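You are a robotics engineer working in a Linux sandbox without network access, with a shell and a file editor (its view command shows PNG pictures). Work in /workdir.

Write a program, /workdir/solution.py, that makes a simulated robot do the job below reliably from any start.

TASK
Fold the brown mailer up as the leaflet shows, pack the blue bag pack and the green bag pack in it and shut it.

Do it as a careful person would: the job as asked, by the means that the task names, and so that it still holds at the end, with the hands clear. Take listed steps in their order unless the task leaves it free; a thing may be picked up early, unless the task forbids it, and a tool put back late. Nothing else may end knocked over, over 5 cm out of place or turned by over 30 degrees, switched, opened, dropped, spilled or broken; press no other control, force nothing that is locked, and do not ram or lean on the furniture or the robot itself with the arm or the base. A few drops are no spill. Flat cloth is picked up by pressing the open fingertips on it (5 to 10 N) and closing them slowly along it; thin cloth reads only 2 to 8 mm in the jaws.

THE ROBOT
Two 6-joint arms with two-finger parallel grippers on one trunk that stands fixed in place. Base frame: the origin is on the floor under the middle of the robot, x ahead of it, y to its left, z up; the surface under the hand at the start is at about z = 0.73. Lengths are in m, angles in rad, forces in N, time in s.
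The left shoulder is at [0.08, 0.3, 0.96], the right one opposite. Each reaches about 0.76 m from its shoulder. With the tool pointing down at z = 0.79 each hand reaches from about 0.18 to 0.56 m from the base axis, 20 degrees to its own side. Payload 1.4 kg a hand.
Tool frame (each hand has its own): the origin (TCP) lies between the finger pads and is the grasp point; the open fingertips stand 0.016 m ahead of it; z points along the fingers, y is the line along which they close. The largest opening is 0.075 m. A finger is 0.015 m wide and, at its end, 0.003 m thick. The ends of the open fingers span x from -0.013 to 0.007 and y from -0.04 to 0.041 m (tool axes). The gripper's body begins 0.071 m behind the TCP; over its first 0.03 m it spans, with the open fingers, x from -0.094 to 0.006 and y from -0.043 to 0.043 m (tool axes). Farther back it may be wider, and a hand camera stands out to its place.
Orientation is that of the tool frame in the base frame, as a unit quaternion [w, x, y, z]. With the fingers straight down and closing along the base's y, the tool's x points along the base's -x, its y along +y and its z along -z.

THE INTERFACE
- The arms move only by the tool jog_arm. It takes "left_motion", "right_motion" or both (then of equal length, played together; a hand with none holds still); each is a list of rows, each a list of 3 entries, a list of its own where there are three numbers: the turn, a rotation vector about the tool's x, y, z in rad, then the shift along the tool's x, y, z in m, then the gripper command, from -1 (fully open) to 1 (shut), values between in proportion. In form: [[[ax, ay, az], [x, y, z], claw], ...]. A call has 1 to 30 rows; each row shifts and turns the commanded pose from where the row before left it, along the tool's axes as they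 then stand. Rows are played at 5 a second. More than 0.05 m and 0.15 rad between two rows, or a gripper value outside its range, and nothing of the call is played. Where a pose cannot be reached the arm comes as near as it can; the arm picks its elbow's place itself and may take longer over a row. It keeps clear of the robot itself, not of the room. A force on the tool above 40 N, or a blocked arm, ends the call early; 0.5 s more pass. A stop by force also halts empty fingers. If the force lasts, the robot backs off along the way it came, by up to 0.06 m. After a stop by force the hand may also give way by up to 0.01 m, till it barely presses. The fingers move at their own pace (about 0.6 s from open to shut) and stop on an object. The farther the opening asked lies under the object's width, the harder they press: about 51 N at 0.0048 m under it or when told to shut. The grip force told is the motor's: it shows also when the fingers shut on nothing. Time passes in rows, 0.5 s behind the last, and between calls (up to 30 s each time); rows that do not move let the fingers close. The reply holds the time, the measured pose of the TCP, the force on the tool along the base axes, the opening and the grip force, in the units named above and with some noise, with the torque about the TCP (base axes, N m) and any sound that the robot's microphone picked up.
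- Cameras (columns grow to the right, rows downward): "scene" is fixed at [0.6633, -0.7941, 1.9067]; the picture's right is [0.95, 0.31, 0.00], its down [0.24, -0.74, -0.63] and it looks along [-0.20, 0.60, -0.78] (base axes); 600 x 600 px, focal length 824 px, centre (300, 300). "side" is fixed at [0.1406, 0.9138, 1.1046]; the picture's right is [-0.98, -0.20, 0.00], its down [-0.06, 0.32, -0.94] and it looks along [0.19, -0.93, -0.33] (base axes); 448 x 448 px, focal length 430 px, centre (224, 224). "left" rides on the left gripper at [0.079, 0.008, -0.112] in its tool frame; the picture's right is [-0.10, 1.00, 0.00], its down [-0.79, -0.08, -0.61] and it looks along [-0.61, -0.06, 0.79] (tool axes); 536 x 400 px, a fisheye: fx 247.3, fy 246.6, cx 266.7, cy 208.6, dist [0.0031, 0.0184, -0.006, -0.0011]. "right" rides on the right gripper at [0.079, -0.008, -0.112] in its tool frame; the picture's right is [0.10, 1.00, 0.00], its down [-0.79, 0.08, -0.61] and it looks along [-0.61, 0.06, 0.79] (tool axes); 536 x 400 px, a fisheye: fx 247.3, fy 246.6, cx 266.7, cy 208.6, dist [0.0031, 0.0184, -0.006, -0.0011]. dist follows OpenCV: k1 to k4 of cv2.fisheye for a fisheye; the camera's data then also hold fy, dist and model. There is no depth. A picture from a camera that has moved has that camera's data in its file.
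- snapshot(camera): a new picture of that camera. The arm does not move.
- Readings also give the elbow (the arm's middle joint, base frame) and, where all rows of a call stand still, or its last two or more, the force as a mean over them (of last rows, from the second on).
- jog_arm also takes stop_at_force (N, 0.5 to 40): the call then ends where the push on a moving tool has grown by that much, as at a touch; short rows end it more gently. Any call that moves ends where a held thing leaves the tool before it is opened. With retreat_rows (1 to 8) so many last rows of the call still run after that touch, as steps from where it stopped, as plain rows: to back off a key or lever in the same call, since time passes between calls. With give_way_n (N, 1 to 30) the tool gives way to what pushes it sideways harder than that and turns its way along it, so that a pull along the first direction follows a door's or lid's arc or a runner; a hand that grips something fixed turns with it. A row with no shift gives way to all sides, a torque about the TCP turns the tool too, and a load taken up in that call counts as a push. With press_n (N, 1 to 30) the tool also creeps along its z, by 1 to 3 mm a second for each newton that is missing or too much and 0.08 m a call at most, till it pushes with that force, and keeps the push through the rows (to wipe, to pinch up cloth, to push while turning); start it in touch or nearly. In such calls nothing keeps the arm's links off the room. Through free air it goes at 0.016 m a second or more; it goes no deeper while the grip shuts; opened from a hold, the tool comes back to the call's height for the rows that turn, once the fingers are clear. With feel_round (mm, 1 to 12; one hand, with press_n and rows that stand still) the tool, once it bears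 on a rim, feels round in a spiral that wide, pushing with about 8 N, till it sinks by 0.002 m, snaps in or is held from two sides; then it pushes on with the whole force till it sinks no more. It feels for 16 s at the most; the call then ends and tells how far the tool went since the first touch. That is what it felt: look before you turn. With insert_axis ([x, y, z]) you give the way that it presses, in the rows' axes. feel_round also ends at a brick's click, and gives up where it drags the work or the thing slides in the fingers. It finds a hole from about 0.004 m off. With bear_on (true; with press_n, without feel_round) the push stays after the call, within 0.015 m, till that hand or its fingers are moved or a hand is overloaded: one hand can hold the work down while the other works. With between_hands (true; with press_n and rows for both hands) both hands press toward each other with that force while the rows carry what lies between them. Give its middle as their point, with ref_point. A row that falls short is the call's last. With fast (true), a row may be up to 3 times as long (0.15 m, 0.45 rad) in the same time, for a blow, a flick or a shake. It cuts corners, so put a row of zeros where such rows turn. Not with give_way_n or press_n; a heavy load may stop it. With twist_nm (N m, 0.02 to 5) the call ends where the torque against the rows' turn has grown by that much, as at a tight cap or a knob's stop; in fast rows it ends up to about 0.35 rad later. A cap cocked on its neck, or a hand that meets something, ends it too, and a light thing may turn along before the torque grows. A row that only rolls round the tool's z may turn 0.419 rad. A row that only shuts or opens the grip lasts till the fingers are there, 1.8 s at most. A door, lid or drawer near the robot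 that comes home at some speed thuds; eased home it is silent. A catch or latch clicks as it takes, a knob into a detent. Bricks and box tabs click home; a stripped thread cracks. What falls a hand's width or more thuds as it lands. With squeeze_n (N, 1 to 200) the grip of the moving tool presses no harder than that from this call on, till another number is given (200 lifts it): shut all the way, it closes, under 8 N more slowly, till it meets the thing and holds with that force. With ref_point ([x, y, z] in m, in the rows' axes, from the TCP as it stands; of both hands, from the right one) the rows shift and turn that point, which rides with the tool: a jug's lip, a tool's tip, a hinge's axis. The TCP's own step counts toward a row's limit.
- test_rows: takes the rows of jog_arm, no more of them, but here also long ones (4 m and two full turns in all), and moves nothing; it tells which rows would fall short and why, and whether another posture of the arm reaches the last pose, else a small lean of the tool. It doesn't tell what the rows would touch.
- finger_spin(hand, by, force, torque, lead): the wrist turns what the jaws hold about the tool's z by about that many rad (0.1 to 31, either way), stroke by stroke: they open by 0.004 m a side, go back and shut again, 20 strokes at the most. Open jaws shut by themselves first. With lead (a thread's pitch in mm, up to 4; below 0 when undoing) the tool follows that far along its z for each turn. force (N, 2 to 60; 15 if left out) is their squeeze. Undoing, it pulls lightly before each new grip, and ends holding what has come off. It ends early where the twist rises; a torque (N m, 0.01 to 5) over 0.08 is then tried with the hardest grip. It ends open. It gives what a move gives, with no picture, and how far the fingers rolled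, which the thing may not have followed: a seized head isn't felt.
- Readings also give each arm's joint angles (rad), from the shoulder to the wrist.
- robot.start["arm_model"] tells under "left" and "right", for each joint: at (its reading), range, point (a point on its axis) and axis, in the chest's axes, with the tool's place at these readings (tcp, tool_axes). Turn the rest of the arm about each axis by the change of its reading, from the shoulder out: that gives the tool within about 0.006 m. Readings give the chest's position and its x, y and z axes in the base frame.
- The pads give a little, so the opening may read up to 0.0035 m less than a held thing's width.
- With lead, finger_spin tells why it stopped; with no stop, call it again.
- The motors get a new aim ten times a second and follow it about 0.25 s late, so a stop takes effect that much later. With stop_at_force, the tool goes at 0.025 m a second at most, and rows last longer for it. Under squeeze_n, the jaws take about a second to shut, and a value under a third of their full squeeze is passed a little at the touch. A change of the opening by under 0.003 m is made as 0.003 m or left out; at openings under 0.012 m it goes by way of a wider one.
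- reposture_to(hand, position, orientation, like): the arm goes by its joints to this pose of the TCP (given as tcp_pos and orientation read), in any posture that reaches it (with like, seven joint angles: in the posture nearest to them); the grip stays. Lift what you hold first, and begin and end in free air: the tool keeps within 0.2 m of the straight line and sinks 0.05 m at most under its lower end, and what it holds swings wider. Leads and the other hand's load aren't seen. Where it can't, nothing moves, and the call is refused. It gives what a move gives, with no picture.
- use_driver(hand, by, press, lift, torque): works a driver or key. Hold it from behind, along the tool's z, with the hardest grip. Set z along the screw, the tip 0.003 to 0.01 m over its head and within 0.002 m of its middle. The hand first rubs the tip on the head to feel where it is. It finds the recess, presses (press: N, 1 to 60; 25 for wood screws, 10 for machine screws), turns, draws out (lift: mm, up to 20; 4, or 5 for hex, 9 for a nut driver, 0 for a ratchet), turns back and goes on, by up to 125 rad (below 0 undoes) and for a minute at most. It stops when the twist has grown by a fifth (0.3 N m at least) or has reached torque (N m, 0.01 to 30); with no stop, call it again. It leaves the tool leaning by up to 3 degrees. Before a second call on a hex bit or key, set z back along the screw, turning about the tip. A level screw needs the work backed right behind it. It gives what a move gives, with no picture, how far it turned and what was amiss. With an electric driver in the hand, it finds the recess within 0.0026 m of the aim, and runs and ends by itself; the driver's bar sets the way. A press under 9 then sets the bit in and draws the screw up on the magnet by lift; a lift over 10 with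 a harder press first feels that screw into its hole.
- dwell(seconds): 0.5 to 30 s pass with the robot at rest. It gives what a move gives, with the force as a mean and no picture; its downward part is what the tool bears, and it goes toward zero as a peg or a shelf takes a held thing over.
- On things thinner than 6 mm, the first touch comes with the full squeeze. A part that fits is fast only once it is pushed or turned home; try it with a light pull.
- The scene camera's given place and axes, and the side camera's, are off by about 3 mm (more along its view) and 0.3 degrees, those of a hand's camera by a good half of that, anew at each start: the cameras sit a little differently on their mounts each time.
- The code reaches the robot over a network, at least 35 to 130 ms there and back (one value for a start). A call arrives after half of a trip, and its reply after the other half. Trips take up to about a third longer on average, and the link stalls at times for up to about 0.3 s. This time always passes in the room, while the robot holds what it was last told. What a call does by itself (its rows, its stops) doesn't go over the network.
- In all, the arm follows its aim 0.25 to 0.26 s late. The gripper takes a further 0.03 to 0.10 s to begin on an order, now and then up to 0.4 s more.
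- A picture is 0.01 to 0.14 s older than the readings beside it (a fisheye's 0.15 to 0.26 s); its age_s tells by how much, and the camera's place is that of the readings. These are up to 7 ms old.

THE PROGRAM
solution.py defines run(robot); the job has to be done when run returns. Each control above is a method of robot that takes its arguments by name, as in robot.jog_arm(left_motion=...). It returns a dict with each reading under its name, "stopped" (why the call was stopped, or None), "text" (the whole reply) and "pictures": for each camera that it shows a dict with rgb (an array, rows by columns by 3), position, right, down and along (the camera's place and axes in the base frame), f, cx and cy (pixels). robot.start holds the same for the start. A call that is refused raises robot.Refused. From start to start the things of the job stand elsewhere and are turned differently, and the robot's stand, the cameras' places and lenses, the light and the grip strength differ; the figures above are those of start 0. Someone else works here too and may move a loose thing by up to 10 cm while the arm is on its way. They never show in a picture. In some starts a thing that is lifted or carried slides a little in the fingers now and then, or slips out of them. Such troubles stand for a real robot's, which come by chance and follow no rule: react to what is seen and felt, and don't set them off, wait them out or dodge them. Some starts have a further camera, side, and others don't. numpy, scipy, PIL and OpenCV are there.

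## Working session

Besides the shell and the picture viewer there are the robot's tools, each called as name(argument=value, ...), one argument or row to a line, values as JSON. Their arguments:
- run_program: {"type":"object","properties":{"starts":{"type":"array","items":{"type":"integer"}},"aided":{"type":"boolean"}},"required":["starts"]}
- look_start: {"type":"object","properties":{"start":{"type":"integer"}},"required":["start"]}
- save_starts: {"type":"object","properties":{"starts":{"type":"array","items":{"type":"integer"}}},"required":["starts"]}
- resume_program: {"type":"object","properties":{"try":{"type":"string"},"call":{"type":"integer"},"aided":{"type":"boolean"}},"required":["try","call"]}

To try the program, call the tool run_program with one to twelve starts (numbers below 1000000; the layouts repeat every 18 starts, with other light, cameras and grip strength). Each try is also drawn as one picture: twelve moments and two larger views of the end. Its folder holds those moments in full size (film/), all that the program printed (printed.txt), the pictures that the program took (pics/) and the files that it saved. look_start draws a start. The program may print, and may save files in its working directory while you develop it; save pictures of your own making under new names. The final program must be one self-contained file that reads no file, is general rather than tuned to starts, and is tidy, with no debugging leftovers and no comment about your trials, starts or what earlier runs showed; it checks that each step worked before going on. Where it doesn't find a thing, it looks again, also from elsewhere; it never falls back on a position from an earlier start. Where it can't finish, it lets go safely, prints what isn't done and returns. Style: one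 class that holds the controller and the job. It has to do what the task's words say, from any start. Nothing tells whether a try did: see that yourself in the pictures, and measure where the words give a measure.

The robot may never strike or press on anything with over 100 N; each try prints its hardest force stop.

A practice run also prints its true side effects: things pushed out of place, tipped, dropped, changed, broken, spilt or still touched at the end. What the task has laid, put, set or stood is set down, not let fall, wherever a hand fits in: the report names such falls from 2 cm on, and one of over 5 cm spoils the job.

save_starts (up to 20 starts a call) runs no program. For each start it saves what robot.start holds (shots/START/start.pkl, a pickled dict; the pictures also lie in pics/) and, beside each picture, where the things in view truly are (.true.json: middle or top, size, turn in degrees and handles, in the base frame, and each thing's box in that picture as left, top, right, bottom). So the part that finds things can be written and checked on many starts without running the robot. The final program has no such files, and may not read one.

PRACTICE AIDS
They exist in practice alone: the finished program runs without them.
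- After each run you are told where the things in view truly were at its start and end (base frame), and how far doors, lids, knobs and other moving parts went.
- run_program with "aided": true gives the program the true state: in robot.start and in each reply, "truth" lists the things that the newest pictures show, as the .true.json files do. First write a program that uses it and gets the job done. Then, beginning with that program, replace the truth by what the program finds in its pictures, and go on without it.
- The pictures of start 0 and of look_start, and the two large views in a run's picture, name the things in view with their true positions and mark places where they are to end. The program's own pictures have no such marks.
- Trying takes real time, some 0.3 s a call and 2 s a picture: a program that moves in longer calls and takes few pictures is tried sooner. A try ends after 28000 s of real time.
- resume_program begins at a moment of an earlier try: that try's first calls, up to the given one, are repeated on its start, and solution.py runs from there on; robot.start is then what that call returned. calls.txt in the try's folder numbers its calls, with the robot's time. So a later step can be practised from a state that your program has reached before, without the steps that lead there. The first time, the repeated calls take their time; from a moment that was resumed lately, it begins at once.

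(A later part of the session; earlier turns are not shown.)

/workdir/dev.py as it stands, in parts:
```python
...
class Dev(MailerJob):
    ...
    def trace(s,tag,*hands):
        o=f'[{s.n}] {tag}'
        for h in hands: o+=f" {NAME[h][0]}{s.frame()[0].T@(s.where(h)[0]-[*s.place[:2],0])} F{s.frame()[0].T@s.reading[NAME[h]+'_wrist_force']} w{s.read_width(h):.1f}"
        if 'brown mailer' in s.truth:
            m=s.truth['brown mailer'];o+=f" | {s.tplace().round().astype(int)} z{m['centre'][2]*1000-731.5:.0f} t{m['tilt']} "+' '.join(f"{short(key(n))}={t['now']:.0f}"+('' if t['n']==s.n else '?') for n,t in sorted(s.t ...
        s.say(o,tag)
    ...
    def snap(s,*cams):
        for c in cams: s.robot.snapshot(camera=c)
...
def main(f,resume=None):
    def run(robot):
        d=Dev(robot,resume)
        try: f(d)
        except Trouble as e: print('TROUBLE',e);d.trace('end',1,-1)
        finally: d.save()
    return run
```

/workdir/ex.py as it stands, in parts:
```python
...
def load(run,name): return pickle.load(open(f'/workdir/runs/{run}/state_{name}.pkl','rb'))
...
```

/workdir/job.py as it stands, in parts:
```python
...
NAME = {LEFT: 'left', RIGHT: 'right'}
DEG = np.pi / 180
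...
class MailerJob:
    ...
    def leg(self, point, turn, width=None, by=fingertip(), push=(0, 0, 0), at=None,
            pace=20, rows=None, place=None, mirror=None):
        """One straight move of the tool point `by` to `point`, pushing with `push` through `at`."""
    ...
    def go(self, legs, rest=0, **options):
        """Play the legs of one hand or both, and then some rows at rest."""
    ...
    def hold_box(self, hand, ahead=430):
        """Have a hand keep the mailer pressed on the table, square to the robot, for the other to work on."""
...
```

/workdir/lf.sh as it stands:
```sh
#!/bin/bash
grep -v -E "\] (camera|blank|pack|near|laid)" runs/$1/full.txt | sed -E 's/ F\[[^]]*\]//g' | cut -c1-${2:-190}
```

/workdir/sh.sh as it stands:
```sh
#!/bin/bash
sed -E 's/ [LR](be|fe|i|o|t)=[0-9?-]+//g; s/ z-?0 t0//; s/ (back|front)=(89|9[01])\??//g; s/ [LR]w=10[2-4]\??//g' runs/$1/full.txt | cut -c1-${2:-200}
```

run_program(
  starts=[55,30,1016,1014,1005,1011,1012,1015],
  aided=true,
)

```text
start 55: the program ran to its end; ended at 1173 s after 431 calls; force stops 0; side effects: none; picture: runs/091_start55/film.png
truly, at the start (base frame, m): brown mailer middle [0.295, -0.028, 0.731], turned -123.0 degrees; blue bag pack middle [0.411, 0.255, 0.738], turned 143.0 degrees; brown mailer inside top [0.299, -0.03, 0.733], turned -123.0 degrees; green bag pack middle [0.487, -0.384, 0.738], turned 65.0 degrees; brown mailer right lid wing middle [0.378, -0.205, 0.731], turned to 0.0 degrees (shut 90.0, open 0.0); brown mailer right back ear middle [0.302, -0.168, 0.731], turned to 0.0 degrees (shut 90.0, open 0.0); brown mailer left front ear middle [0.289, 0.112, 0.731], turned to -0.0 degrees (shut 90.0, open 0.0); brown mailer front wall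 middle [0.226, 0.018, 0.731], turned to 0.0 degrees (shut 90.0, open 0.0); brown mailer lid middle [0.434, -0.118, 0.731], turned to -0.0 degrees (shut 90.0, open 0.0); brown mailer back wall middle [0.365, -0.073, 0.731], turned to -0.0 degrees (shut 90.0, open 0.0); brown mailer left outer wall middle [0.363, 0.075, 0.731], turned to -0.0 degrees (shut 90.0, open 0.0); brown mailer right outer wall middle [0.228, -0.131, 0.731], turned to -0.0 degrees (shut 90.0, open 0.0); brown mailer left wall top middle [0.381, 0.103, 0.731], turned to 0.0 degrees (shut 90.0, open 0.0); brown mailer right wall top middle [0.21, -0.158, 0.731], turned to 0.0 degrees (shut 90.0, open 0.0); brown mailer right inner wall middle [0.192, -0.185, 0.731], turned to 0.0 degrees (shut 90.0, open 0.0); brown mailer tuck flap middle [0.499, -0.161, 0.731], turned to -0.0 degrees (shut 90.0, open 0.0)
truly, at the end (base frame, m): brown mailer middle [0.452, -0.071, 0.731], turned 12.0 degrees; blue bag pack middle [0.445, -0.071, 0.741], turned -168.0 degrees; brown mailer inside top [0.451, -0.068, 0.733], turned 12.0 degrees; green bag pack middle [0.452, -0.067, 0.758], turned -168.0 degrees; brown mailer left front ear middle [0.369, -0.119, 0.76], turned to 89.5 degrees (shut 90.0, open 0.0); brown mailer left wall top middle [0.363, -0.089, 0.791], turned to 80.8 degrees (shut 90.0, open 0.0); brown mailer front wall middle [0.463, -0.125, 0.761], turned to 89.4 degrees (shut 90.0, open 0.0); brown mailer left outer wall middle [0.36, -0.09, 0.761], turned to 89.6 degrees (shut 90.0, open 0.0); brown mailer left inner wall middle [0.367, -0.089, 0.763], turned to 98.4 degrees (shut 90.0, open 0.0); brown mailer tuck flap middle [0.462, -0.122, 0.76], turned to 88.1 degrees (shut 90.0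, open 0.0); brown mailer left lid wing middle [0.376, -0.086, 0.767], turned to 103.2 degrees (shut 90.0, open 0.0); brown mailer left back ear middle [0.357, -0.06, 0.759], turned to 89.5 degrees (shut 90.0, open 0.0); brown mailer lid middle [0.452, -0.071, 0.788], turned to 91.5 degrees (shut 90.0, open 0.0); brown mailer right front ear middle [0.546, -0.083, 0.76], turned to 89.5 degrees (shut 90.0, open 0.0); brown mailer back wall middle [0.441, -0.019, 0.761], turned to 91.0 degrees (shut 90.0, open 0.0); brown mailer right wall top middle [0.54, -0.053, 0.791], turned to 80.8 degrees (shut 90.0, open 0.0)
truly, parts that move: brown mailer right lid wing turns from 90 (shut) to 0 (open) degrees: 0 at the start, -4.9 to 172 on the way, 103.2 at the end; brown mailer right back ear turns from 90 (shut) to 0 (open) degrees: 0 at the start, -27.4 to 147.9 on the way, 89.5 at the end; brown mailer left front ear turns from 90 (shut) to 0 (open) degrees: -0 at the start, -21.5 to 150 on the way, 89.5 at the end; brown mailer front wall turns from 90 (shut) to 0 (open) degrees: 0 at the start, 0 to 145.8 on the way, 89.4 at the end; brown mailer lid turns from 90 (shut) to 0 (open) degrees: -0 at the start, -3.6 to 91.5 on the way, 91.5 at the end; brown mailer back wall turns from 90 (shut) to 0 (open) degrees: -0 at the start, -0.1 to 148.7 on the way, 91 at the end; brown mailer left outer wall turns from 90 (shut) to 0 (open) degrees: -0 at the start, -0.2 to 90.4 on the way, 89.6 at the end; brown mailer right outer wall turns from 90 (shut) to 0 (open) degrees: -0 at the start, -0 to 90.4 on the way, 89.6 at the end
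The mailer is folded, packed and shut.

start 30: the program ran to its end; ended at 1259 s after 471 calls; force stops 1, the hardest at 40 N; side effects: none; picture: runs/091_start30/film.png
truly, at the start (base frame, m): brown mailer middle [0.422, 0.109, 0.731], turned 19.0 degrees; blue bag pack middle [0.526, 0.44, 0.738], turned -21.0 degrees; brown mailer inside top [0.421, 0.113, 0.733], turned 19.0 degrees; green bag pack middle [0.292, -0.182, 0.738], turned 158.0 degrees; brown mailer left inner wall middle [0.244, 0.048, 0.731], turned to 0.0 degrees (shut 90.0, open 0.0); brown mailer left front ear middle [0.341, -0.006, 0.731], turned to -0.0 degrees (shut 90.0, open 0.0); brown mailer left wall top middle [0.275, 0.058, 0.731], turned to 0.0 degrees (shut 90.0, open 0.0); brown mailer left outer wall middle [0.306, 0.069, 0.731], turned to -0.0 degrees (shut 90.0, open 0.0); brown mailer left back ear middle [0.288, 0.15, 0.731], turned to 0.0 degrees (shut 90.0, open 0.0); brown mailer front wall middle [0.449, 0.03, 0.731], turned to 0.0 degrees (shut 90.0, open 0.0); brown mailer tuck flap middle [0.342, 0.339, 0.731], turned to -0.0 degrees (shut 90.0, open 0.0); brown mailer back wall middle [0.395, 0.188, 0.731], turned to -0.0 degrees (shut 90.0, open 0.0); brown mailer left lid wing middle [0.27, 0.232, 0.731], turned to 0.0 degrees (shut 90.0, open 0.0); brown mailer lid middle [0.368, 0.266, 0.731], turned to -0.0 degrees (shut 90.0, open 0.0); brown mailer right front ear middle [0.556, 0.068, 0.731], turned to -0.0 degrees (shut 90.0, open 0.0); brown mailer right outer wall middle [0.538, 0.149, 0.731], turned to -0.0 degrees (shut 90.0, open 0.0)
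truly, at the end (base frame, m): brown mailer middle [0.445, -0.086, 0.731], turned 14.0 degrees; blue bag pack middle [0.443, -0.088, 0.741], turned 15.0 degrees; brown mailer inside top [0.444, -0.082, 0.733], turned 14.0 degrees; green bag pack middle [0.451, -0.082, 0.758], turned 16.0 degrees; brown mailer left front ear middle [0.364, -0.137, 0.76], turned to 89.5 degrees (shut 90.0, open 0.0); brown mailer left wall top middle [0.357, -0.107, 0.791], turned to 80.7 degrees (shut 90.0, open 0.0); brown mailer left outer wall middle [0.354, -0.108, 0.761], turned to 89.6 degrees (shut 90.0, open 0.0); brown mailer left inner wall middle [0.361, -0.106, 0.763], turned to 98.5 degrees (shut 90.0, open 0.0); brown mailer left lid wing middle [0.37, -0.103, 0.767], turned to 103.2 degrees (shut 90.0, open 0.0); brown mailer front wall middle [0.457, -0.139, 0.761], turned to 89.4 degrees (shut 90.0, open 0.0); brown mailer tuck flap middle [0.457, -0.136, 0.76], turned to 88.1 degrees (shut 90.0, open 0.0); brown mailer left back ear middle [0.35, -0.078, 0.759], turned to 89.5 degrees (shut 90.0, open 0.0); brown mailer lid middle [0.445, -0.085, 0.788], turned to 91.5 degrees (shut 90.0, open 0.0); brown mailer right front ear middle [0.539, -0.095, 0.76], turned to 89.5 degrees (shut 90.0, open 0.0); brown mailer back wall middle [0.432, -0.034, 0.761], turned to 91.1 degrees (shut 90.0, open 0.0); brown mailer right lid wing middle [0.519, -0.067, 0.767], turned to 103.2 degrees (shut 90.0, open 0.0)
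truly, parts that move: brown mailer left inner wall turns from 90 (shut) to 0 (open) degrees: 0 at the start, 0 to 107 on the way, 98.5 at the end; brown mailer left front ear turns from 90 (shut) to 0 (open) degrees: -0 at the start, -18.7 to 147.9 on the way, 89.5 at the end; brown mailer left wall top turns from 90 (shut) to 0 (open) degrees: 0 at the start, 0 to 97.3 on the way, 80.7 at the end; brown mailer left outer wall turns from 90 (shut) to 0 (open) degrees: -0 at the start, -0 to 90.4 on the way, 89.6 at the end; brown mailer left back ear turns from 90 (shut) to 0 (open) degrees: 0 at the start, -27.7 to 149.9 on the way, 89.5 at the end; brown mailer front wall turns from 90 (shut) to 0 (open) degrees: 0 at the start, 0 to 144.7 on the way, 89.4 at the end; brown mailer tuck flap turns from 90 (shut) to 0 (open) degrees: -0 at the start, -1.3 to 115.7 on the way, 88.1 at the end; brown mailer back wall turns from 90 (shut) to 0 (open) degrees: -0 at the start, -0 to 149.1 on the way, 91.1 at the end
Setback: stopped in row 2 (left hand): the force on the tool passed its limit at 40 N (the readings are from after the stop).
The mailer is folded, packed and shut.

start 1016: the program ran to its end; ended at 1110 s after 404 calls; force stops 0; side effects: none; picture: runs/091_start1016/film.png
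truly, at the start (base frame, m): brown mailer middle [0.447, 0.058, 0.731], turned -141.0 degrees; blue bag pack middle [0.526, 0.361, 0.738], turned -81.0 degrees; brown mailer inside top [0.45, 0.055, 0.733], turned -141.0 degrees; green bag pack middle [0.437, -0.307, 0.738], turned 57.0 degrees; brown mailer right inner wall middle [0.3, -0.06, 0.731], turned to 0.0 degrees (shut 90.0, open 0.0); brown mailer right wall top middle [0.325, -0.039, 0.731], turned to 0.0 degrees (shut 90.0, open 0.0); brown mailer right outer wall middle [0.351, -0.019, 0.731], turned to -0.0 degrees (shut 90.0, open 0.0); brown mailer right front ear middle [0.307, 0.051, 0.731], turned to -0.0 degrees (shut 90.0, open 0.0); brown mailer right back ear middle [0.41, -0.077, 0.731], turned to 0.0 degrees (shut 90.0, open 0.0); brown mailer right lid wing middle [0.47, -0.136, 0.731], turned to 0.0 degrees (shut 90.0, open 0.0); brown mailer front wall middle [0.395, 0.123, 0.731], turned to 0.0 degrees (shut 90.0, open 0.0); brown mailer back wall middle [0.499, -0.007, 0.731], turned to -0.0 degrees (shut 90.0, open 0.0); brown mailer lid middle [0.55, -0.071, 0.731], turned to -0.0 degrees (shut 90.0, open 0.0); brown mailer tuck flap middle [0.599, -0.132, 0.731], turned to -0.0 degrees (shut 90.0, open 0.0); brown mailer left front ear middle [0.485, 0.193, 0.731], turned to -0.0 degrees (shut 90.0, open 0.0); brown mailer left outer wall middle [0.543, 0.135, 0.731], turned to -0.0 degrees (shut 90.0, open 0.0)
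truly, at the end (base frame, m): brown mailer middle [0.446, -0.085, 0.731], turned 12.0 degrees; blue bag pack middle [0.445, -0.086, 0.741], turned -168.0 degrees; brown mailer inside top [0.445, -0.081, 0.733], turned 12.0 degrees; green bag pack middle [0.444, -0.087, 0.758], turned -167.0 degrees; brown mailer left front ear middle [0.365, -0.134, 0.76], turned to 89.5 degrees (shut 90.0, open 0.0); brown mailer left wall top middle [0.358, -0.104, 0.791], turned to 81.4 degrees (shut 90.0, open 0.0); brown mailer left outer wall middle [0.355, -0.105, 0.761], turned to 89.6 degrees (shut 90.0, open 0.0); brown mailer left inner wall middle [0.362, -0.103, 0.763], turned to 97.8 degrees (shut 90.0, open 0.0); brown mailer front wall middle [0.458, -0.138, 0.761], turned to 89.4 degrees (shut 90.0, open 0.0); brown mailer left lid wing middle [0.371, -0.1, 0.767], turned to 103.2 degrees (shut 90.0, open 0.0); brown mailer tuck flap middle [0.457, -0.135, 0.76], turned to 88.1 degrees (shut 90.0, open 0.0); brown mailer left back ear middle [0.352, -0.075, 0.759], turned to 89.5 degrees (shut 90.0, open 0.0); brown mailer lid middle [0.446, -0.084, 0.788], turned to 91.5 degrees (shut 90.0, open 0.0); brown mailer back wall middle [0.435, -0.032, 0.761], turned to 91.0 degrees (shut 90.0, open 0.0); brown mailer right wall top middle [0.534, -0.065, 0.791], turned to 81.5 degrees (shut 90.0, open 0.0); brown mailer right inner wall middle [0.531, -0.066, 0.763], turned to 97.7 degrees (shut 90.0, open 0.0)
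truly, parts that move: brown mailer right inner wall turns from 90 (shut) to 0 (open) degrees: 0 at the start, 0 to 110.1 on the way, 97.7 at the end; brown mailer right wall top turns from 90 (shut) to 0 (open) degrees: 0 at the start, 0 to 98.4 on the way, 81.5 at the end; brown mailer right outer wall turns from 90 (shut) to 0 (open) degrees: -0 at the start, -0 to 90.4 on the way, 89.6 at the end; brown mailer right front ear turns from 90 (shut) to 0 (open) degrees: -0 at the start, -20.2 to 140.7 on the way, 89.5 at the end; brown mailer right back ear turns from 90 (shut) to 0 (open) degrees: 0 at the start, -25.9 to 149 on the way, 89.5 at the end; brown mailer right lid wing turns from 90 (shut) to 0 (open) degrees: 0 at the start, -12 to 172 on the way, 103.3 at the end; brown mailer front wall turns from 90 (shut) to 0 (open) degrees: 0 at the start, 0 to 145.3 on the way, 89.4 at the end; brown mailer back wall turns from 90 (shut) to 0 (open) degrees: -0 at the start, -0 to 148.6 on the way, 91 at the end
The mailer is folded, packed and shut.

start 1014: the program ran to its end; ended at 1185 s after 434 calls; force stops 0; side effects: none; picture: runs/091_start1014/film.png
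truly, at the start (base frame, m): brown mailer middle [0.421, -0.064, 0.731], turned -150.0 degrees; blue bag pack middle [0.547, 0.271, 0.738], turned -121.0 degrees; brown mailer inside top [0.423, -0.068, 0.733], turned -150.0 degrees; green bag pack middle [0.423, -0.384, 0.738], turned -179.0 degrees; brown mailer front wall middle [0.379, 0.008, 0.731], turned to 0.0 degrees (shut 90.0, open 0.0); brown mailer right wall top middle [0.286, -0.142, 0.731], turned to 0.0 degrees (shut 90.0, open 0.0); brown mailer right inner wall middle [0.258, -0.159, 0.731], turned to 0.0 degrees (shut 90.0, open 0.0); brown mailer right outer wall middle [0.315, -0.126, 0.731], turned to -0.0 degrees (shut 90.0, open 0.0); brown mailer right back ear middle [0.364, -0.192, 0.731], turned to 0.0 degrees (shut 90.0, open 0.0); brown mailer right front ear middle [0.282, -0.05, 0.731], turned to -0.0 degrees (shut 90.0, open 0.0); brown mailer left front ear middle [0.478, 0.064, 0.731], turned to -0.0 degrees (shut 90.0, open 0.0); brown mailer right lid wing middle [0.415, -0.26, 0.731], turned to 0.0 degrees (shut 90.0, open 0.0); brown mailer back wall middle [0.463, -0.137, 0.731], turned to -0.0 degrees (shut 90.0, open 0.0); brown mailer left outer wall middle [0.528, -0.002, 0.731], turned to -0.0 degrees (shut 90.0, open 0.0); brown mailer lid middle [0.504, -0.207, 0.731], turned to -0.0 degrees (shut 90.0, open 0.0); brown mailer left wall top middle [0.556, 0.014, 0.731], turned to 0.0 degrees (shut 90.0, open 0.0)
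truly, at the end (base frame, m): brown mailer middle [0.444, -0.084, 0.731], turned 12.0 degrees; blue bag pack middle [0.44, -0.084, 0.741], turned -168.0 degrees; brown mailer inside top [0.443, -0.08, 0.733], turned 12.0 degrees; green bag pack middle [0.445, -0.078, 0.758], turned 14.0 degrees; brown mailer left front ear middle [0.363, -0.133, 0.76], turned to 89.5 degrees (shut 90.0, open 0.0); brown mailer left wall top middle [0.356, -0.103, 0.791], turned to 80.6 degrees (shut 90.0, open 0.0); brown mailer left outer wall middle [0.353, -0.104, 0.761], turned to 89.6 degrees (shut 90.0, open 0.0); brown mailer left inner wall middle [0.36, -0.102, 0.763], turned to 98.6 degrees (shut 90.0, open 0.0); brown mailer left lid wing middle [0.369, -0.1, 0.767], turned to 103.2 degrees (shut 90.0, open 0.0); brown mailer front wall middle [0.456, -0.137, 0.761], turned to 89.4 degrees (shut 90.0, open 0.0); brown mailer tuck flap middle [0.455, -0.134, 0.76], turned to 88.1 degrees (shut 90.0, open 0.0); brown mailer left back ear middle [0.35, -0.074, 0.759], turned to 89.5 degrees (shut 90.0, open 0.0); brown mailer lid middle [0.444, -0.083, 0.788], turned to 91.5 degrees (shut 90.0, open 0.0); brown mailer right front ear middle [0.539, -0.094, 0.76], turned to 89.5 degrees (shut 90.0, open 0.0); brown mailer back wall middle [0.433, -0.032, 0.761], turned to 91.1 degrees (shut 90.0, open 0.0); brown mailer right wall top middle [0.532, -0.064, 0.791], turned to 81.2 degrees (shut 90.0, open 0.0)
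truly, parts that move: brown mailer front wall turns from 90 (shut) to 0 (open) degrees: 0 at the start, 0 to 144.7 on the way, 89.4 at the end; brown mailer right wall top turns from 90 (shut) to 0 (open) degrees: 0 at the start, 0 to 96.6 on the way, 81.2 at the end; brown mailer right inner wall turns from 90 (shut) to 0 (open) degrees: 0 at the start, 0 to 109.9 on the way, 98 at the end; brown mailer right outer wall turns from 90 (shut) to 0 (open) degrees: -0 at the start, -0 to 90.4 on the way, 89.6 at the end; brown mailer right back ear turns from 90 (shut) to 0 (open) degrees: 0 at the start, -27.3 to 147.5 on the way, 89.5 at the end; brown mailer right front ear turns from 90 (shut) to 0 (open) degrees: -0 at the start, -18.8 to 142.5 on the way, 89.5 at the end; brown mailer left front ear turns from 90 (shut) to 0 (open) degrees: -0 at the start, -18.8 to 149.6 on the way, 89.5 at the end; brown mailer right lid wing turns from 90 (shut) to 0 (open) degrees: 0 at the start, -7.7 to 172 on the way, 103.2 at the end
The mailer is folded, packed and shut.

start 1005: the program ran to its end; ended at 1152 s after 410 calls; force stops 0; side effects: none; picture: runs/091_start1005/film.png
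truly, at the start (base frame, m): brown mailer middle [0.39, 0.056, 0.731], turned -104.0 degrees; blue bag pack middle [0.593, 0.278, 0.738], turned 113.0 degrees; brown mailer inside top [0.394, 0.055, 0.733], turned -104.0 degrees; green bag pack middle [0.508, -0.186, 0.738], turned 145.0 degrees; brown mailer left inner wall middle [0.434, 0.239, 0.731], turned to 0.0 degrees (shut 90.0, open 0.0); brown mailer right inner wall middle [0.346, -0.127, 0.731], turned to 0.0 degrees (shut 90.0, open 0.0); brown mailer left wall top middle [0.427, 0.208, 0.731], turned to 0.0 degrees (shut 90.0, open 0.0); brown mailer left front ear middle [0.337, 0.186, 0.731], turned to -0.0 degrees (shut 90.0, open 0.0); brown mailer right wall top middle [0.354, -0.095, 0.731], turned to 0.0 degrees (shut 90.0, open 0.0); brown mailer left outer wall middle [0.419, 0.176, 0.731], turned to -0.0 degrees (shut 90.0, open 0.0)
truly, at the end (base frame, m): brown mailer middle [0.447, -0.08, 0.731], turned 12.0 degrees; blue bag pack middle [0.445, -0.081, 0.741], turned -166.0 degrees; brown mailer inside top [0.446, -0.077, 0.733], turned 12.0 degrees; green bag pack middle [0.445, -0.082, 0.758], turned 13.0 degrees; brown mailer left front ear middle [0.366, -0.13, 0.76], turned to 89.5 degrees (shut 90.0, open 0.0); brown mailer left wall top middle [0.359, -0.1, 0.791], turned to 81.0 degrees (shut 90.0, open 0.0); brown mailer left outer wall middle [0.356, -0.101, 0.761], turned to 89.6 degrees (shut 90.0, open 0.0); brown mailer left inner wall middle [0.363, -0.099, 0.763], turned to 98.2 degrees (shut 90.0, open 0.0); brown mailer left lid wing middle [0.372, -0.096, 0.767], turned to 103.2 degrees (shut 90.0, open 0.0); brown mailer front wall middle [0.459, -0.133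, 0.761], turned to 89.4 degrees (shut 90.0, open 0.0); brown mailer tuck flap middle [0.458, -0.131, 0.76], turned to 88.1 degrees (shut 90.0, open 0.0); brown mailer left back ear middle [0.353, -0.071, 0.759], turned to 89.5 degrees (shut 90.0, open 0.0); brown mailer lid middle [0.447, -0.08, 0.788], turned to 91.5 degrees (shut 90.0, open 0.0); brown mailer right front ear middle [0.542, -0.091, 0.76], turned to 89.5 degrees (shut 90.0, open 0.0); brown mailer back wall middle [0.436, -0.028, 0.761], turned to 91.0 degrees (shut 90.0, open 0.0); brown mailer right lid wing middle [0.522, -0.063, 0.767], turned to 103.3 degrees (shut 90.0, open 0.0)
truly, parts that move: brown mailer left inner wall turns from 90 (shut) to 0 (open) degrees: 0 at the start, -0.1 to 110 on the way, 98.2 at the end; brown mailer right inner wall turns from 90 (shut) to 0 (open) degrees: 0 at the start, 0 to 110.1 on the way, 98.2 at the end; brown mailer left wall top turns from 90 (shut) to 0 (open) degrees: 0 at the start, 0 to 98.3 on the way, 81 at the end; brown mailer left front ear turns from 90 (shut) to 0 (open) degrees: -0 at the start, -20.5 to 146.2 on the way, 89.5 at the end; brown mailer right wall top turns from 90 (shut) to 0 (open) degrees: 0 at the start, 0 to 95.9 on the way, 81 at the end; brown mailer left outer wall turns from 90 (shut) to 0 (open) degrees: -0 at the start, -0 to 90.4 on the way, 89.6 at the end; brown mailer left back ear turns from 90 (shut) to 0 (open) degrees: 0 at the start, -14.9 to 148.2 on the way, 89.5 at the end; brown mailer front wall turns from 90 (shut) to 0 (open) degrees: 0 at the start, 0 to 145.4 on the way, 89.4 at the end
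The mailer is folded, packed and shut.

start 1011: the program ran to its end; ended at 718 s after 267 calls; force stops 0; side effects: none; picture: runs/091_start1011/film.png
truly, at the start (base frame, m): brown mailer middle [0.485, -0.023, 0.731], turned -90.0 degrees; blue bag pack middle [0.484, 0.349, 0.738], turned 135.0 degrees; brown mailer inside top [0.489, -0.023, 0.733], turned -90.0 degrees; green bag pack middle [0.613, -0.371, 0.738], turned -159.0 degrees; brown mailer right front ear middle [0.403, -0.137, 0.731], turned to -0.0 degrees (shut 90.0, open 0.0); brown mailer left front ear middle [0.404, 0.091, 0.731], turned to -0.0 degrees (shut 90.0, open 0.0); brown mailer right wall top middle [0.485, -0.179, 0.731], turned to 0.0 degrees (shut 90.0, open 0.0); brown mailer right outer wall middle [0.485, -0.146, 0.731], turned to -0.0 degrees (shut 90.0, open 0.0); brown mailer right inner wall middle [0.485, -0.211, 0.731], turned to 0.0 degrees (shut 90.0, open 0.0); brown mailer front wall middle [0.402, -0.023, 0.731], turned to 0.0 degrees (shut 90.0, open 0.0); brown mailer left outer wall middle [0.486, 0.1, 0.731], turned to -0.0 degrees (shut 90.0, open 0.0); brown mailer left wall top middle [0.486, 0.133, 0.731], turned to 0.0 degrees (shut 90.0, open 0.0); brown mailer left inner wall middle [0.486, 0.165, 0.731], turned to 0.0 degrees (shut 90.0, open 0.0); brown mailer right back ear middle [0.567, -0.137, 0.731], turned to 0.0 degrees (shut 90.0, open 0.0); brown mailer left back ear middle [0.568, 0.09, 0.731], turned to 0.0 degrees (shut 90.0, open 0.0); brown mailer back wall middle [0.569, -0.023, 0.731], turned to -0.0 degrees (shut 90.0, open 0.0)
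truly, at the end (base frame, m): brown mailer middle [0.427, -0.008, 0.731], turned -90.0 degrees; blue bag pack middle [0.424, 0.461, 0.738], turned -179.0 degrees; brown mailer inside top [0.431, -0.008, 0.733], turned -90.0 degrees; green bag pack middle [0.422, -0.476, 0.738], turned 179.0 degrees; brown mailer right inner wall middle [0.427, -0.196, 0.733], turned to 0.1 degrees (shut 90.0, open 0.0); brown mailer left inner wall middle [0.427, 0.18, 0.732], turned to -0.1 degrees (shut 90.0, open 0.0); brown mailer right front ear middle [0.368, -0.121, 0.759], turned to -8.0 degrees (shut 90.0, open 0.0); brown mailer right wall top middle [0.427, -0.164, 0.732], turned to 1.0 degrees (shut 90.0, open 0.0); brown mailer left wall top middle [0.427, 0.148, 0.732], turned to 0.1 degrees (shut 90.0, open 0.0); brown mailer right outer wall middle [0.427, -0.131, 0.732], turned to 0.3 degrees (shut 90.0, open 0.0); brown mailer left outer wall middle [0.427, 0.115, 0.732], turned to 0.0 degrees (shut 90.0, open 0.0); brown mailer left front ear middle [0.395, 0.084, 0.761], turned to 86.1 degrees (shut 90.0, open 0.0); brown mailer right lid wing middle [0.515, -0.111, 0.838], turned to -1.3 degrees (shut 90.0, open 0.0); brown mailer left lid wing middle [0.514, 0.096, 0.838], turned to 0.7 degrees (shut 90.0, open 0.0); brown mailer left back ear middle [0.48, 0.104, 0.761], turned to 24.6 degrees (shut 90.0, open 0.0); brown mailer right back ear middle [0.492, -0.121, 0.758], turned to -6.9 degrees (shut 90.0, open 0.0)
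truly, parts that move: brown mailer right front ear turns from 90 (shut) to 0 (open) degrees: -0 at the start, -20.1 to -0 on the way, -8 at the end; brown mailer left front ear turns from 90 (shut) to 0 (open) degrees: -0 at the start, -20.1 to 144.3 on the way, 86.1 at the end; brown mailer right wall top turns from 90 (shut) to 0 (open) degrees: 0 at the start, -0.1 to 1.4 on the way, 1 at the end; brown mailer right outer wall turns from 90 (shut) to 0 (open) degrees: -0 at the start, -0 to 4.7 on the way, 0.3 at the end; brown mailer right inner wall turns from 90 (shut) to 0 (open) degrees: 0 at the start, 0 to 0.2 on the way, 0.1 at the end; brown mailer front wall turns from 90 (shut) to 0 (open) degrees: 0 at the start, 0 to 145.2 on the way, 86.9 at the end; brown mailer left outer wall turns from 90 (shut) to 0 (open) degrees: -0 at the start, -0 to 1.7 on the way, 0 at the end; brown mailer left wall top turns from 90 (shut) to 0 (open) degrees: 0 at the start, 0 to 0.1 on the way, 0.1 at the end
Setback: the ear does not give way.
Setback: the ear does not give way.
Setback: the ear does not give way.
Stopped, because a panel does not stay folded. Not done: fold the ears in; roll the side walls over; put the packs in; fold the wings and the tuck flap; shut the lid.

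start 1012: the program ran to its end; ended at 1133 s after 413 calls; force stops 0; side effects: none; picture: runs/091_start1012/film.png
truly, at the start (base frame, m): brown mailer middle [0.333, -0.014, 0.731], turned -70.0 degrees; blue bag pack middle [0.328, 0.343, 0.738], turned 163.0 degrees; brown mailer inside top [0.337, -0.013, 0.733], turned -70.0 degrees; green bag pack middle [0.518, -0.204, 0.738], turned 70.0 degrees; brown mailer left back ear middle [0.37, 0.121, 0.731], turned to 0.0 degrees (shut 90.0, open 0.0); brown mailer left lid wing middle [0.453, 0.141, 0.731], turned to 0.0 degrees (shut 90.0, open 0.0); brown mailer left inner wall middle [0.268, 0.162, 0.731], turned to 0.0 degrees (shut 90.0, open 0.0); brown mailer left wall top middle [0.279, 0.132, 0.731], turned to 0.0 degrees (shut 90.0, open 0.0); brown mailer left outer wall middle [0.29, 0.101, 0.731], turned to -0.0 degrees (shut 90.0, open 0.0); brown mailer back wall middle [0.411, 0.015, 0.731], turned to -0.0 degrees (shut 90.0, open 0.0); brown mailer lid middle [0.488, 0.044, 0.731], turned to -0.0 degrees (shut 90.0, open 0.0); brown mailer left front ear middle [0.216, 0.064, 0.731], turned to -0.0 degrees (shut 90.0, open 0.0); brown mailer tuck flap middle [0.561, 0.071, 0.731], turned to -0.0 degrees (shut 90.0, open 0.0); brown mailer front wall middle [0.255, -0.043, 0.731], turned to 0.0 degrees (shut 90.0, open 0.0); brown mailer right lid wing middle [0.525, -0.053, 0.731], turned to 0.0 degrees (shut 90.0, open 0.0); brown mailer right back ear middle [0.449, -0.092, 0.731], turned to 0.0 degrees (shut 90.0, open 0.0)
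truly, at the end (base frame, m): brown mailer middle [0.459, -0.087, 0.731], turned 12.0 degrees; blue bag pack middle [0.457, -0.089, 0.741], turned -168.0 degrees; brown mailer inside top [0.458, -0.083, 0.733], turned 12.0 degrees; green bag pack middle [0.458, -0.087, 0.758], turned -168.0 degrees; brown mailer left front ear middle [0.377, -0.136, 0.76], turned to 89.5 degrees (shut 90.0, open 0.0); brown mailer left wall top middle [0.37, -0.106, 0.791], turned to 80.9 degrees (shut 90.0, open 0.0); brown mailer left outer wall middle [0.367, -0.107, 0.761], turned to 89.6 degrees (shut 90.0, open 0.0); brown mailer left inner wall middle [0.374, -0.106, 0.763], turned to 98.3 degrees (shut 90.0, open 0.0); brown mailer left lid wing middle [0.383, -0.103, 0.767], turned to 103.2 degrees (shut 90.0, open 0.0); brown mailer front wall middle [0.47, -0.141, 0.761], turned to 89.4 degrees (shut 90.0, open 0.0); brown mailer tuck flap middle [0.469, -0.138, 0.76], turned to 88.1 degrees (shut 90.0, open 0.0); brown mailer left back ear middle [0.364, -0.077, 0.759], turned to 89.5 degrees (shut 90.0, open 0.0); brown mailer lid middle [0.458, -0.087, 0.788], turned to 91.5 degrees (shut 90.0, open 0.0); brown mailer right front ear middle [0.553, -0.098, 0.76], turned to 89.5 degrees (shut 90.0, open 0.0); brown mailer back wall middle [0.447, -0.035, 0.761], turned to 91.0 degrees (shut 90.0, open 0.0); brown mailer right wall top middle [0.547, -0.068, 0.791], turned to 80.9 degrees (shut 90.0, open 0.0)
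truly, parts that move: brown mailer left back ear turns from 90 (shut) to 0 (open) degrees: 0 at the start, -26.6 to 150.3 on the way, 89.5 at the end; brown mailer left lid wing turns from 90 (shut) to 0 (open) degrees: 0 at the start, -3.3 to 172 on the way, 103.2 at the end; brown mailer left inner wall turns from 90 (shut) to 0 (open) degrees: 0 at the start, 0 to 109.4 on the way, 98.3 at the end; brown mailer left wall top turns from 90 (shut) to 0 (open) degrees: 0 at the start, 0 to 98.4 on the way, 80.9 at the end; brown mailer left outer wall turns from 90 (shut) to 0 (open) degrees: -0 at the start, -0 to 90.4 on the way, 89.6 at the end; brown mailer back wall turns from 90 (shut) to 0 (open) degrees: -0 at the start, -0.1 to 148.6 on the way, 91 at the end; brown mailer lid turns from 90 (shut) to 0 (open) degrees: -0 at the start, -5.7 to 91.5 on the way, 91.5 at the end; brown mailer left front ear turns from 90 (shut) to 0 (open) degrees: -0 at the start, -20.1 to 145.6 on the way, 89.5 at the end
The mailer is folded, packed and shut.

start 1015: the program ran to its end; ended at 1220 s after 449 calls; force stops 0; side effects: none; picture: runs/091_start1015/film.png
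truly, at the start (base frame, m): brown mailer middle [0.428, -0.045, 0.731], turned -76.0 degrees; blue bag pack middle [0.487, 0.255, 0.738], turned 167.0 degrees; brown mailer inside top [0.431, -0.044, 0.733], turned -76.0 degrees; green bag pack middle [0.616, -0.266, 0.738], turned 96.0 degrees; brown mailer left front ear middle [0.321, 0.046, 0.731], turned to -0.0 degrees (shut 90.0, open 0.0); brown mailer left wall top middle [0.39, 0.107, 0.731], turned to 0.0 degrees (shut 90.0, open 0.0); brown mailer left inner wall middle [0.383, 0.138, 0.731], turned to 0.0 degrees (shut 90.0, open 0.0); brown mailer left outer wall middle [0.398, 0.075, 0.731], turned to -0.0 degrees (shut 90.0, open 0.0); brown mailer front wall middle [0.347, -0.065, 0.731], turned to 0.0 degrees (shut 90.0, open 0.0); brown mailer left back ear middle [0.48, 0.085, 0.731], turned to 0.0 degrees (shut 90.0, open 0.0); brown mailer back wall middle [0.509, -0.025, 0.731], turned to -0.0 degrees (shut 90.0, open 0.0); brown mailer right front ear middle [0.375, -0.175, 0.731], turned to -0.0 degrees (shut 90.0, open 0.0); brown mailer left lid wing middle [0.564, 0.095, 0.731], turned to 0.0 degrees (shut 90.0, open 0.0); brown mailer right outer wall middle [0.457, -0.164, 0.731], turned to -0.0 degrees (shut 90.0, open 0.0); brown mailer lid middle [0.588, -0.005, 0.731], turned to -0.0 degrees (shut 90.0, open 0.0); brown mailer right inner wall middle [0.472, -0.228, 0.731], turned to 0.0 degrees (shut 90.0, open 0.0)
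truly, at the end (base frame, m): brown mailer middle [0.449, -0.082, 0.731], turned 21.0 degrees; blue bag pack middle [0.447, -0.084, 0.741], turned -158.0 degrees; brown mailer inside top [0.448, -0.078, 0.733], turned 21.0 degrees; green bag pack middle [0.452, -0.075, 0.758], turned 23.0 degrees; brown mailer left front ear middle [0.376, -0.142, 0.76], turned to 89.5 degrees (shut 90.0, open 0.0); brown mailer left wall top middle [0.365, -0.114, 0.791], turned to 80.3 degrees (shut 90.0, open 0.0); brown mailer left outer wall middle [0.362, -0.115, 0.761], turned to 89.6 degrees (shut 90.0, open 0.0); brown mailer left inner wall middle [0.368, -0.112, 0.763], turned to 98.9 degrees (shut 90.0, open 0.0); brown mailer left lid wing middle [0.377, -0.108, 0.767], turned to 103.2 degrees (shut 90.0, open 0.0); brown mailer front wall middle [0.468, -0.132, 0.761], turned to 89.4 degrees (shut 90.0, open 0.0); brown mailer tuck flap middle [0.467, -0.13, 0.76], turned to 88.1 degrees (shut 90.0, open 0.0); brown mailer left back ear middle [0.354, -0.086, 0.759], turned to 89.5 degrees (shut 90.0, open 0.0); brown mailer lid middle [0.449, -0.081, 0.788], turned to 91.5 degrees (shut 90.0, open 0.0); brown mailer back wall middle [0.43, -0.032, 0.761], turned to 91.0 degrees (shut 90.0, open 0.0); brown mailer right front ear middle [0.544, -0.078, 0.76], turned to 89.5 degrees (shut 90.0, open 0.0); brown mailer right lid wing middle [0.521, -0.053, 0.767], turned to 103.2 degrees (shut 90.0, open 0.0)
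truly, parts that move: brown mailer left front ear turns from 90 (shut) to 0 (open) degrees: -0 at the start, -20 to 145.7 on the way, 89.5 at the end; brown mailer left wall top turns from 90 (shut) to 0 (open) degrees: 0 at the start, 0 to 96.7 on the way, 80.3 at the end; brown mailer left inner wall turns from 90 (shut) to 0 (open) degrees: 0 at the start, 0 to 107.5 on the way, 98.9 at the end; brown mailer left outer wall turns from 90 (shut) to 0 (open) degrees: -0 at the start, -0.1 to 90.4 on the way, 89.6 at the end; brown mailer front wall turns from 90 (shut) to 0 (open) degrees: 0 at the start, 0 to 145.2 on the way, 89.4 at the end; brown mailer left back ear turns from 90 (shut) to 0 (open) degrees: 0 at the start, -25.7 to 152.2 on the way, 89.5 at the end; brown mailer back wall turns from 90 (shut) to 0 (open) degrees: -0 at the start, -0.2 to 148.4 on the way, 91 at the end; brown mailer right front ear turns from 90 (shut) to 0 (open) degrees: -0 at the start, -20 to 142 on the way, 89.5 at the end
Setback: stopped in row 9 (right hand): the held thing left the tool.
The mailer is folded, packed and shut.
```

```bash
cd /workdir; ./lf.sh 091_start1011 230 | awk '/MARK stand_back_wall/{p=1} p' ; echo; grep -B4 -A2 STOP runs/091_start30/full.txt | cut -c1-210; echo; grep -B3 -A3 WITHDRAW runs/091_start1015/full.txt | sed -E 's/ [LR](be|fe|i|o|t)=[0-9?-]+//g' | cut -c1-210
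```

```text
MARK stand_back_wall 144 t=406.6
[147] grip front wall r[-59.6  47.1  32.1] w2.3 | [437  -4  -8] z0 t0 back=86 front=81 Lbe=-14? Lfe=-9 Rbe=-7 Rfe=-8
[152] look [432.5  -2.7  -0.2] 0.87 269 err [10.5  7.3  0.8] t0 back=86(86) Lbe=0(-14)
[154] ear 2.6 l[-33.2  71.   18.2] w0.0 | [422 -10  -1] z0 t0 back=86 front=90 Lbe=-14 Lfe=142 Rbe=-7 Rfe=-8
[159] look [432.7  -3.5  -0.1] 0.90 286 err [10.7  6.5  0.9] t0 back=86(86) Lfe=88(86) Lbe=0(-14)
MARK fold_ear1-1 159 t=463.1
[161] ear 7.6 l[38.9 62.8 28.5] w0.0 | [422 -10  -1] z0 t0 back=81 front=90 Lbe=19 Lfe=86 Rbe=-7? Rfe=-8
[166] look [433.1  -4.1  -0. ] 0.94 299 err [10.1  5.9  1. ] t0 back=80(80) Lbe=19(19)
[168] ear 12.3 l[42.5 61.3 31.3] w0.0 | [423 -10  -1] z0 t0 back=79 front=90 Lbe=18 Lfe=86 Rbe=-7? Rfe=-8
[173] look [431.9  -3.   -0.1] 0.96 297 err [8.9 7.  0.9] t0 back=78(78) Lbe=18(18)
[175] ear 17.7 l[46.3 61.3 35.2] w0.0 | [423 -10  -1] z0 t0 back=78 front=90 Lbe=20 Lfe=86 Rbe=-7? Rfe=-8
[175] WITHDRAW the ear does not give way
[195] look [433.2  -2.4  -0.2] 0.89 514 err [10.2  7.6  0.8] t0 back=75(75) Lbe=22(19)
[198] grip front wall r[-54.1  45.7  32.3] w2.3 | [426  -9  -1] z0 t0 back=75 front=88 Lbe=19 Lfe=86 Rbe=-7 Rfe=-8
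[203] look [432.   -2.6  -0.2] 0.95 270 err [11.   6.4  0.8] t0 back=75(75)
[205] ear 19.3 l[47.4 60.  36.1] w0.0 | [421  -9  -1] z0 t0 back=75 front=90 Lbe=22 Lfe=86 Rbe=-7? Rfe=-8
[205] WITHDRAW the ear does not give way
[225] look [431.5  -0.6  -0.4] 0.91 471 err [9.5 8.4 0.6] t0 back=72(72) Lbe=25(22)
[228] grip front wall r[-54.8  45.1  33.3] w2.3 | [424  -8  -1] z0 t0 back=72 front=89 Lbe=22 Lfe=86 Rbe=-7 Rfe=-8
[233] look [430.9  -1.9   0.3] 0.93 257 err [8.9 7.1 0.3] t0 back=72(72)
[235] ear 22.5 l[50.5 59.4 37.4] w0.0 | [422  -9   0] z0 t0 back=73 front=90 Lbe=25 Lfe=86 Rbe=-7? Rfe=-8
[235] WITHDRAW the ear does not give way
[255] look [437.2   0.1   0.4] 0.90 470 err [10.2  8.1  0.4] t0 back=73(73) Lbe=28(25)
[255] WITHDRAW a panel does not stay folded

[115] blank [413.5 -37.9  61.6] 0.95 41 err [-2.5  1.1  0.6]
[117] blank [413.7 -37.7  61.8] 0.94 270 err [-2.3  1.3  0.8]
[124] pinch l[-80.1  48.1   9.1] F[-4.6 -3.3 11.4] w65.5 | [416 -40  61] z-0 t0 front=12
[125] wedge r[-87.6 -65.7  11.1] F[-3.8  0.8  4.6] w25.8 | [416 -40  61] z-0 t0 front=12
STOP 127 stopped in row 2 (left hand): the force on the tool passed its limit at 40 N (the readings are from after the stop); the commanded pose is now the measured one []
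[127] WITHDRAW stopped in row 2 (left hand): the force on the tool passed its limit at 40 N (the readings are from after the stop)
[145] look [411.1 -31.4  61.8] 0.98 407 err [-3.9  3.6 -0.2] t0 front=7(9)

[99] wedge r[-90.4 -70.1  11.1] F[-4.   0.3  4.1] w26.2 | [435 -25  66] z-0 t0 front=5
[101] grip front wall r[-91.4 -69.6  11.8] F[ 4.4 -1.2 -5.1] w2.2 | [435 -22  66] z-0 t0 front=14
STOP 104 stopped in row 9 (right hand): the held thing left the tool; the commanded pose is now the measured one []
[104] WITHDRAW stopped in row 9 (right hand): the held thing left the tool
[122] look [443.2  -7.   64.2] 0.85 497 err [4.2 3.  0.2] t0 front=3(0)
[124] blank [443.8  -4.9  64. ] 0.96 151 err [ 4.8  5.1 -0. ]
[128] blank [441.3 -34.5  62.3] 0.96 150 err [5.3 5.5 0.3]
```

```bash
cd /workdir && grep -E "\] (camera|blank|look|grip)" runs/091_start1011/full.txt | sed -E 's/ F\[[^]]*\]//g; s/  +/ /g' | cut -c1-130 | sed -n '1,48p'; python - <<'EOF'
import pickle,numpy as np
np.set_printoptions(precision=2,suppress=True,linewidth=200)
st=pickle.load(open('runs/091_start1011/state_ready.pkl','rb'))
for h,e in st['error'].items(): print(h,e[:6]*57.3,e[6:9]*1000,e[9:12]*57.3,e[12:15]*1000,e[15:18]*57.3)
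EOF
```

```text
[2] blank [495.4 -15.5 -0. ] 0.99 159 err [10.4 7.5 -0. ]
[4] camera [13.6 6.3 2.6] [0.2 0.1 2.2] 0.96 150
[6] camera [ 0.6 -1.2 0.8] [ 0.4 -0.2 -0.4] 0.89 160
[8] camera [ 1.7 -1.2 -1.3] [ 0.3 -1.1 0.2] 0.95 151
[10] camera [ 5.4 2.5 -0.9] [ 0.1 -0. -0.1] 0.99 148
[12] camera [19. 5.3 0. ] [-1.4 -1. 3.6] 0.98 146
[14] camera [ 2.8 -0.7 0.8] [-0.2 -0. 0.4] 0.92 146
[16] camera [ 0.9 3.7 -0.5] [-0.4 -0.7 -0.1] 0.97 131
[18] camera [ 0.1 0.4 -3.4] [-0.3 -0.5 -0.2] 0.99 151
[19] blank [495.5 -15.4 -0.1] 0.99 154 err [10.5 7.6 -0.1]
[27] gripped l[ -3.3 373.9 2.1] w53.8 | [485 -23 0] z-0 t0 
[38] gripped r[ 128.2 -351.5 3.6] w54.1 | [485 -23 0] z-0 t0 
[43] blank [495.5 -15.4 -0.1] 0.99 150 err [10.5 7.6 -0.1]
[47] blank [457.5 7. -25.7] 1.00 138 err [9.5 7. 0.3]
[51] blank [466.4 22.7 -53.8] 0.99 140 err [9.4 6.7 0.2]
[55] blank [463. 30.5 -59.3] 1.00 133 err [9. 6.5 0.7]
[57] camera [-2.1 -1.2 0.5] [0.1 0.2 0.2] 0.96 140
[59] camera [1.4 0.2 0.8] [ 0.2 0. -0.2] 0.95 139
[61] camera [-0.4 2.5 -5. ] [ 0.1 -1.6 0. ] 0.97 111
[63] camera [0.8 2.2 0.2] [ 0.5 0.1 -0.2] 0.96 127
[65] camera [ 0.3 -1. 1.2] [ 0.3 -0.1 0.3] 0.99 164
[67] camera [ 0.9 -0.1 0.8] [-0.6 0.1 -0.3] 0.99 121
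[69] camera [ 1.2 -0.6 -0.7] [-0.3 0.5 -0.2] 0.91 151
[71] camera [ 1.8 3.2 -0.2] [ 0.2 -0.1 -0.2] 0.90 139
[73] camera [-2.3 -0.7 -0.5] [0. 0.2 0.2] 0.96 144
[75] camera [ 3.8 -2. 2. ] [-0.5 0.3 0.4] 0.89 150
[77] camera [ 1.7 -1.1 -1.4] [-0. -0.5 -0.1] 0.93 123
[79] camera [-1.2 1.6 -1. ] [-0. -0.1 0. ] 0.99 133
[81] camera [-0.5 -0.5 -1.7] [-0. -0.3 0.2] 0.98 167
[83] camera [3.4 1.4 2.2] [0.3 0. 0.4] 0.99 142
[85] camera [0.6 0.7 1. ] [0.1 0.2 0.1] 0.93 147
[87] camera [-0.7 0.5 -4.4] [0.1 0.1 0.2] 0.87 172
[88] blank [462.9 30.5 -59.3] 1.00 133 err [8.9 6.5 0.7]
[90] blank [462.9 30.4 -59.3] 1.00 132 err [8.9 6.4 0.7]
[99] grip front wall l[-89.6 -67.5 15.5] w2.5 | [454 21 -60] z-0 t0 front=23
[110] look [465.2 32.3 -90.7] 0.94 478 err [10.2 7.3 0.3] t0 front=50(49)
[112] grip front wall l[-73.7 -25.1 27.2] w2.5 | [456 25 -91] z0 t0 front=49
[120] grip front wall l[-78.7 -25.2 27.9] w2.5 | [ 452 66 -104] z2 t1 back=40 front=51
[123] look [ 460.4 70.9 -103.2] 0.61 253 err [8.4 5.9 0.8] t1 back=41(40)
[126] grip front wall l[-59.6 -21.1 35.7] w2.5 | [ 449 72 -103] z0 t0 back=38 front=92 Lfe=-9 Rfe=-9
[130] look [463.2 96.5 -40.7] 0.75 371 err [9.2 7.5 0.3] t0 back=40(38)
[131] grip back ear r[ 79.3 119.1 21.2] w2.1 | [454 89 -41] z0 t0 back=40 front=86 Lfe=-9 Rfe=-9
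[144] look [446.5 3.3 -7.7] 0.79 522 err [10.5 7.3 0.3] t0 back=87(87) Lbe=0(-14)
[147] grip front wall r[-59.6 47.1 32.1] w2.3 | [437 -4 -8] z0 t0 back=86 front=81 Lbe=-14? Lfe=-9 Rbe=-7 Rfe=-8
[152] look [432.5 -2.7 -0.2] 0.87 269 err [10.5 7.3 0.8] t0 back=86(86) Lbe=0(-14)
[159] look [432.7 -3.5 -0.1] 0.90 286 err [10.7 6.5 0.9] t0 back=86(86) Lfe=88(86) Lbe=0(-14)
[166] look [433.1 -4.1 -0. ] 0.94 299 err [10.1 5.9 1. ] t0 back=80(80) Lbe=19(19)
[173] look [431.9 -3. -0.1] 0.96 297 err [8.9 7. 0.9] t0 back=78(78) Lbe=18(18)
1 [0.07 1.19 0.18 0.06 0.95 2.29] [10.3   5.79  0.35] [ 0.   -1.16 -0.05] [ 1.66  1.28 -0.36] [-0.43  0.04 -0.12]
-1 [ 0.51  0.67  0.64  0.02  1.37 -3.16] [14.1   7.44 -3.38] [ 0.12 -1.42  0.35] [-0.28 -0.72  0.81] [-0.31  0.18  0.15]
```

```bash
cd /workdir && cat > ex2.py <<'EOF'
import sys; sys.path.insert(0,'/workdir')
from dev import *
def ear(self,hand,end,radii=(44,34),heights=(13,23),pitch=30,upto=11,force=1.2,shots=True):
        def sweep(angle, clear=4, radius=None, height=None, force=0, **more):
            a, radius = angle * DEG, radius or np.interp(angle, (40, 85), radii)
            along, outward = np.array([-end * np.sin(a), np.cos(a), 0]), np.array([end * np.cos(a), np.sin(a), 0])
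            point = np.array([end * 55, 90, height or np.interp(angle, (40, 85), heights)]) + radius * along + clear * outward
            roll = np.interp(angle, (10, 110), (0, -30)) if end > 0 else 0
            return self.leg(point, (86, roll, pitch), 0, push=-force * outward, **more)
        self.hold_box(-hand)
        room = 34 + 45 / np.tan(self.angle['back'] * DEG) * (end > 0)
        self.go({hand: [dict(sweep(0, room, 80, 90), swing=True), sweep(0, room, 45, 30), sweep(0, room - 8), sweep(0, 14)]})
        self.snap(NAME[hand]);self.trace('at',hand)
        for angle in np.linspace(10, 142 + 6 * end, 11)[:upto]:
            self.go({hand: sweep(angle,force=force)})
            if shots: self.snap(NAME[hand])
            self.trace(f'{angle:.0f}',hand)
EOF
cat > solution.py <<'EOF'
import sys; sys.path.insert(0,'/workdir')
from ex2 import *
run=main(lambda d:ear(d,1,1,upto=6),('091_start1011','fold_ear1-1'))
EOF
```

```text
(no output)
```

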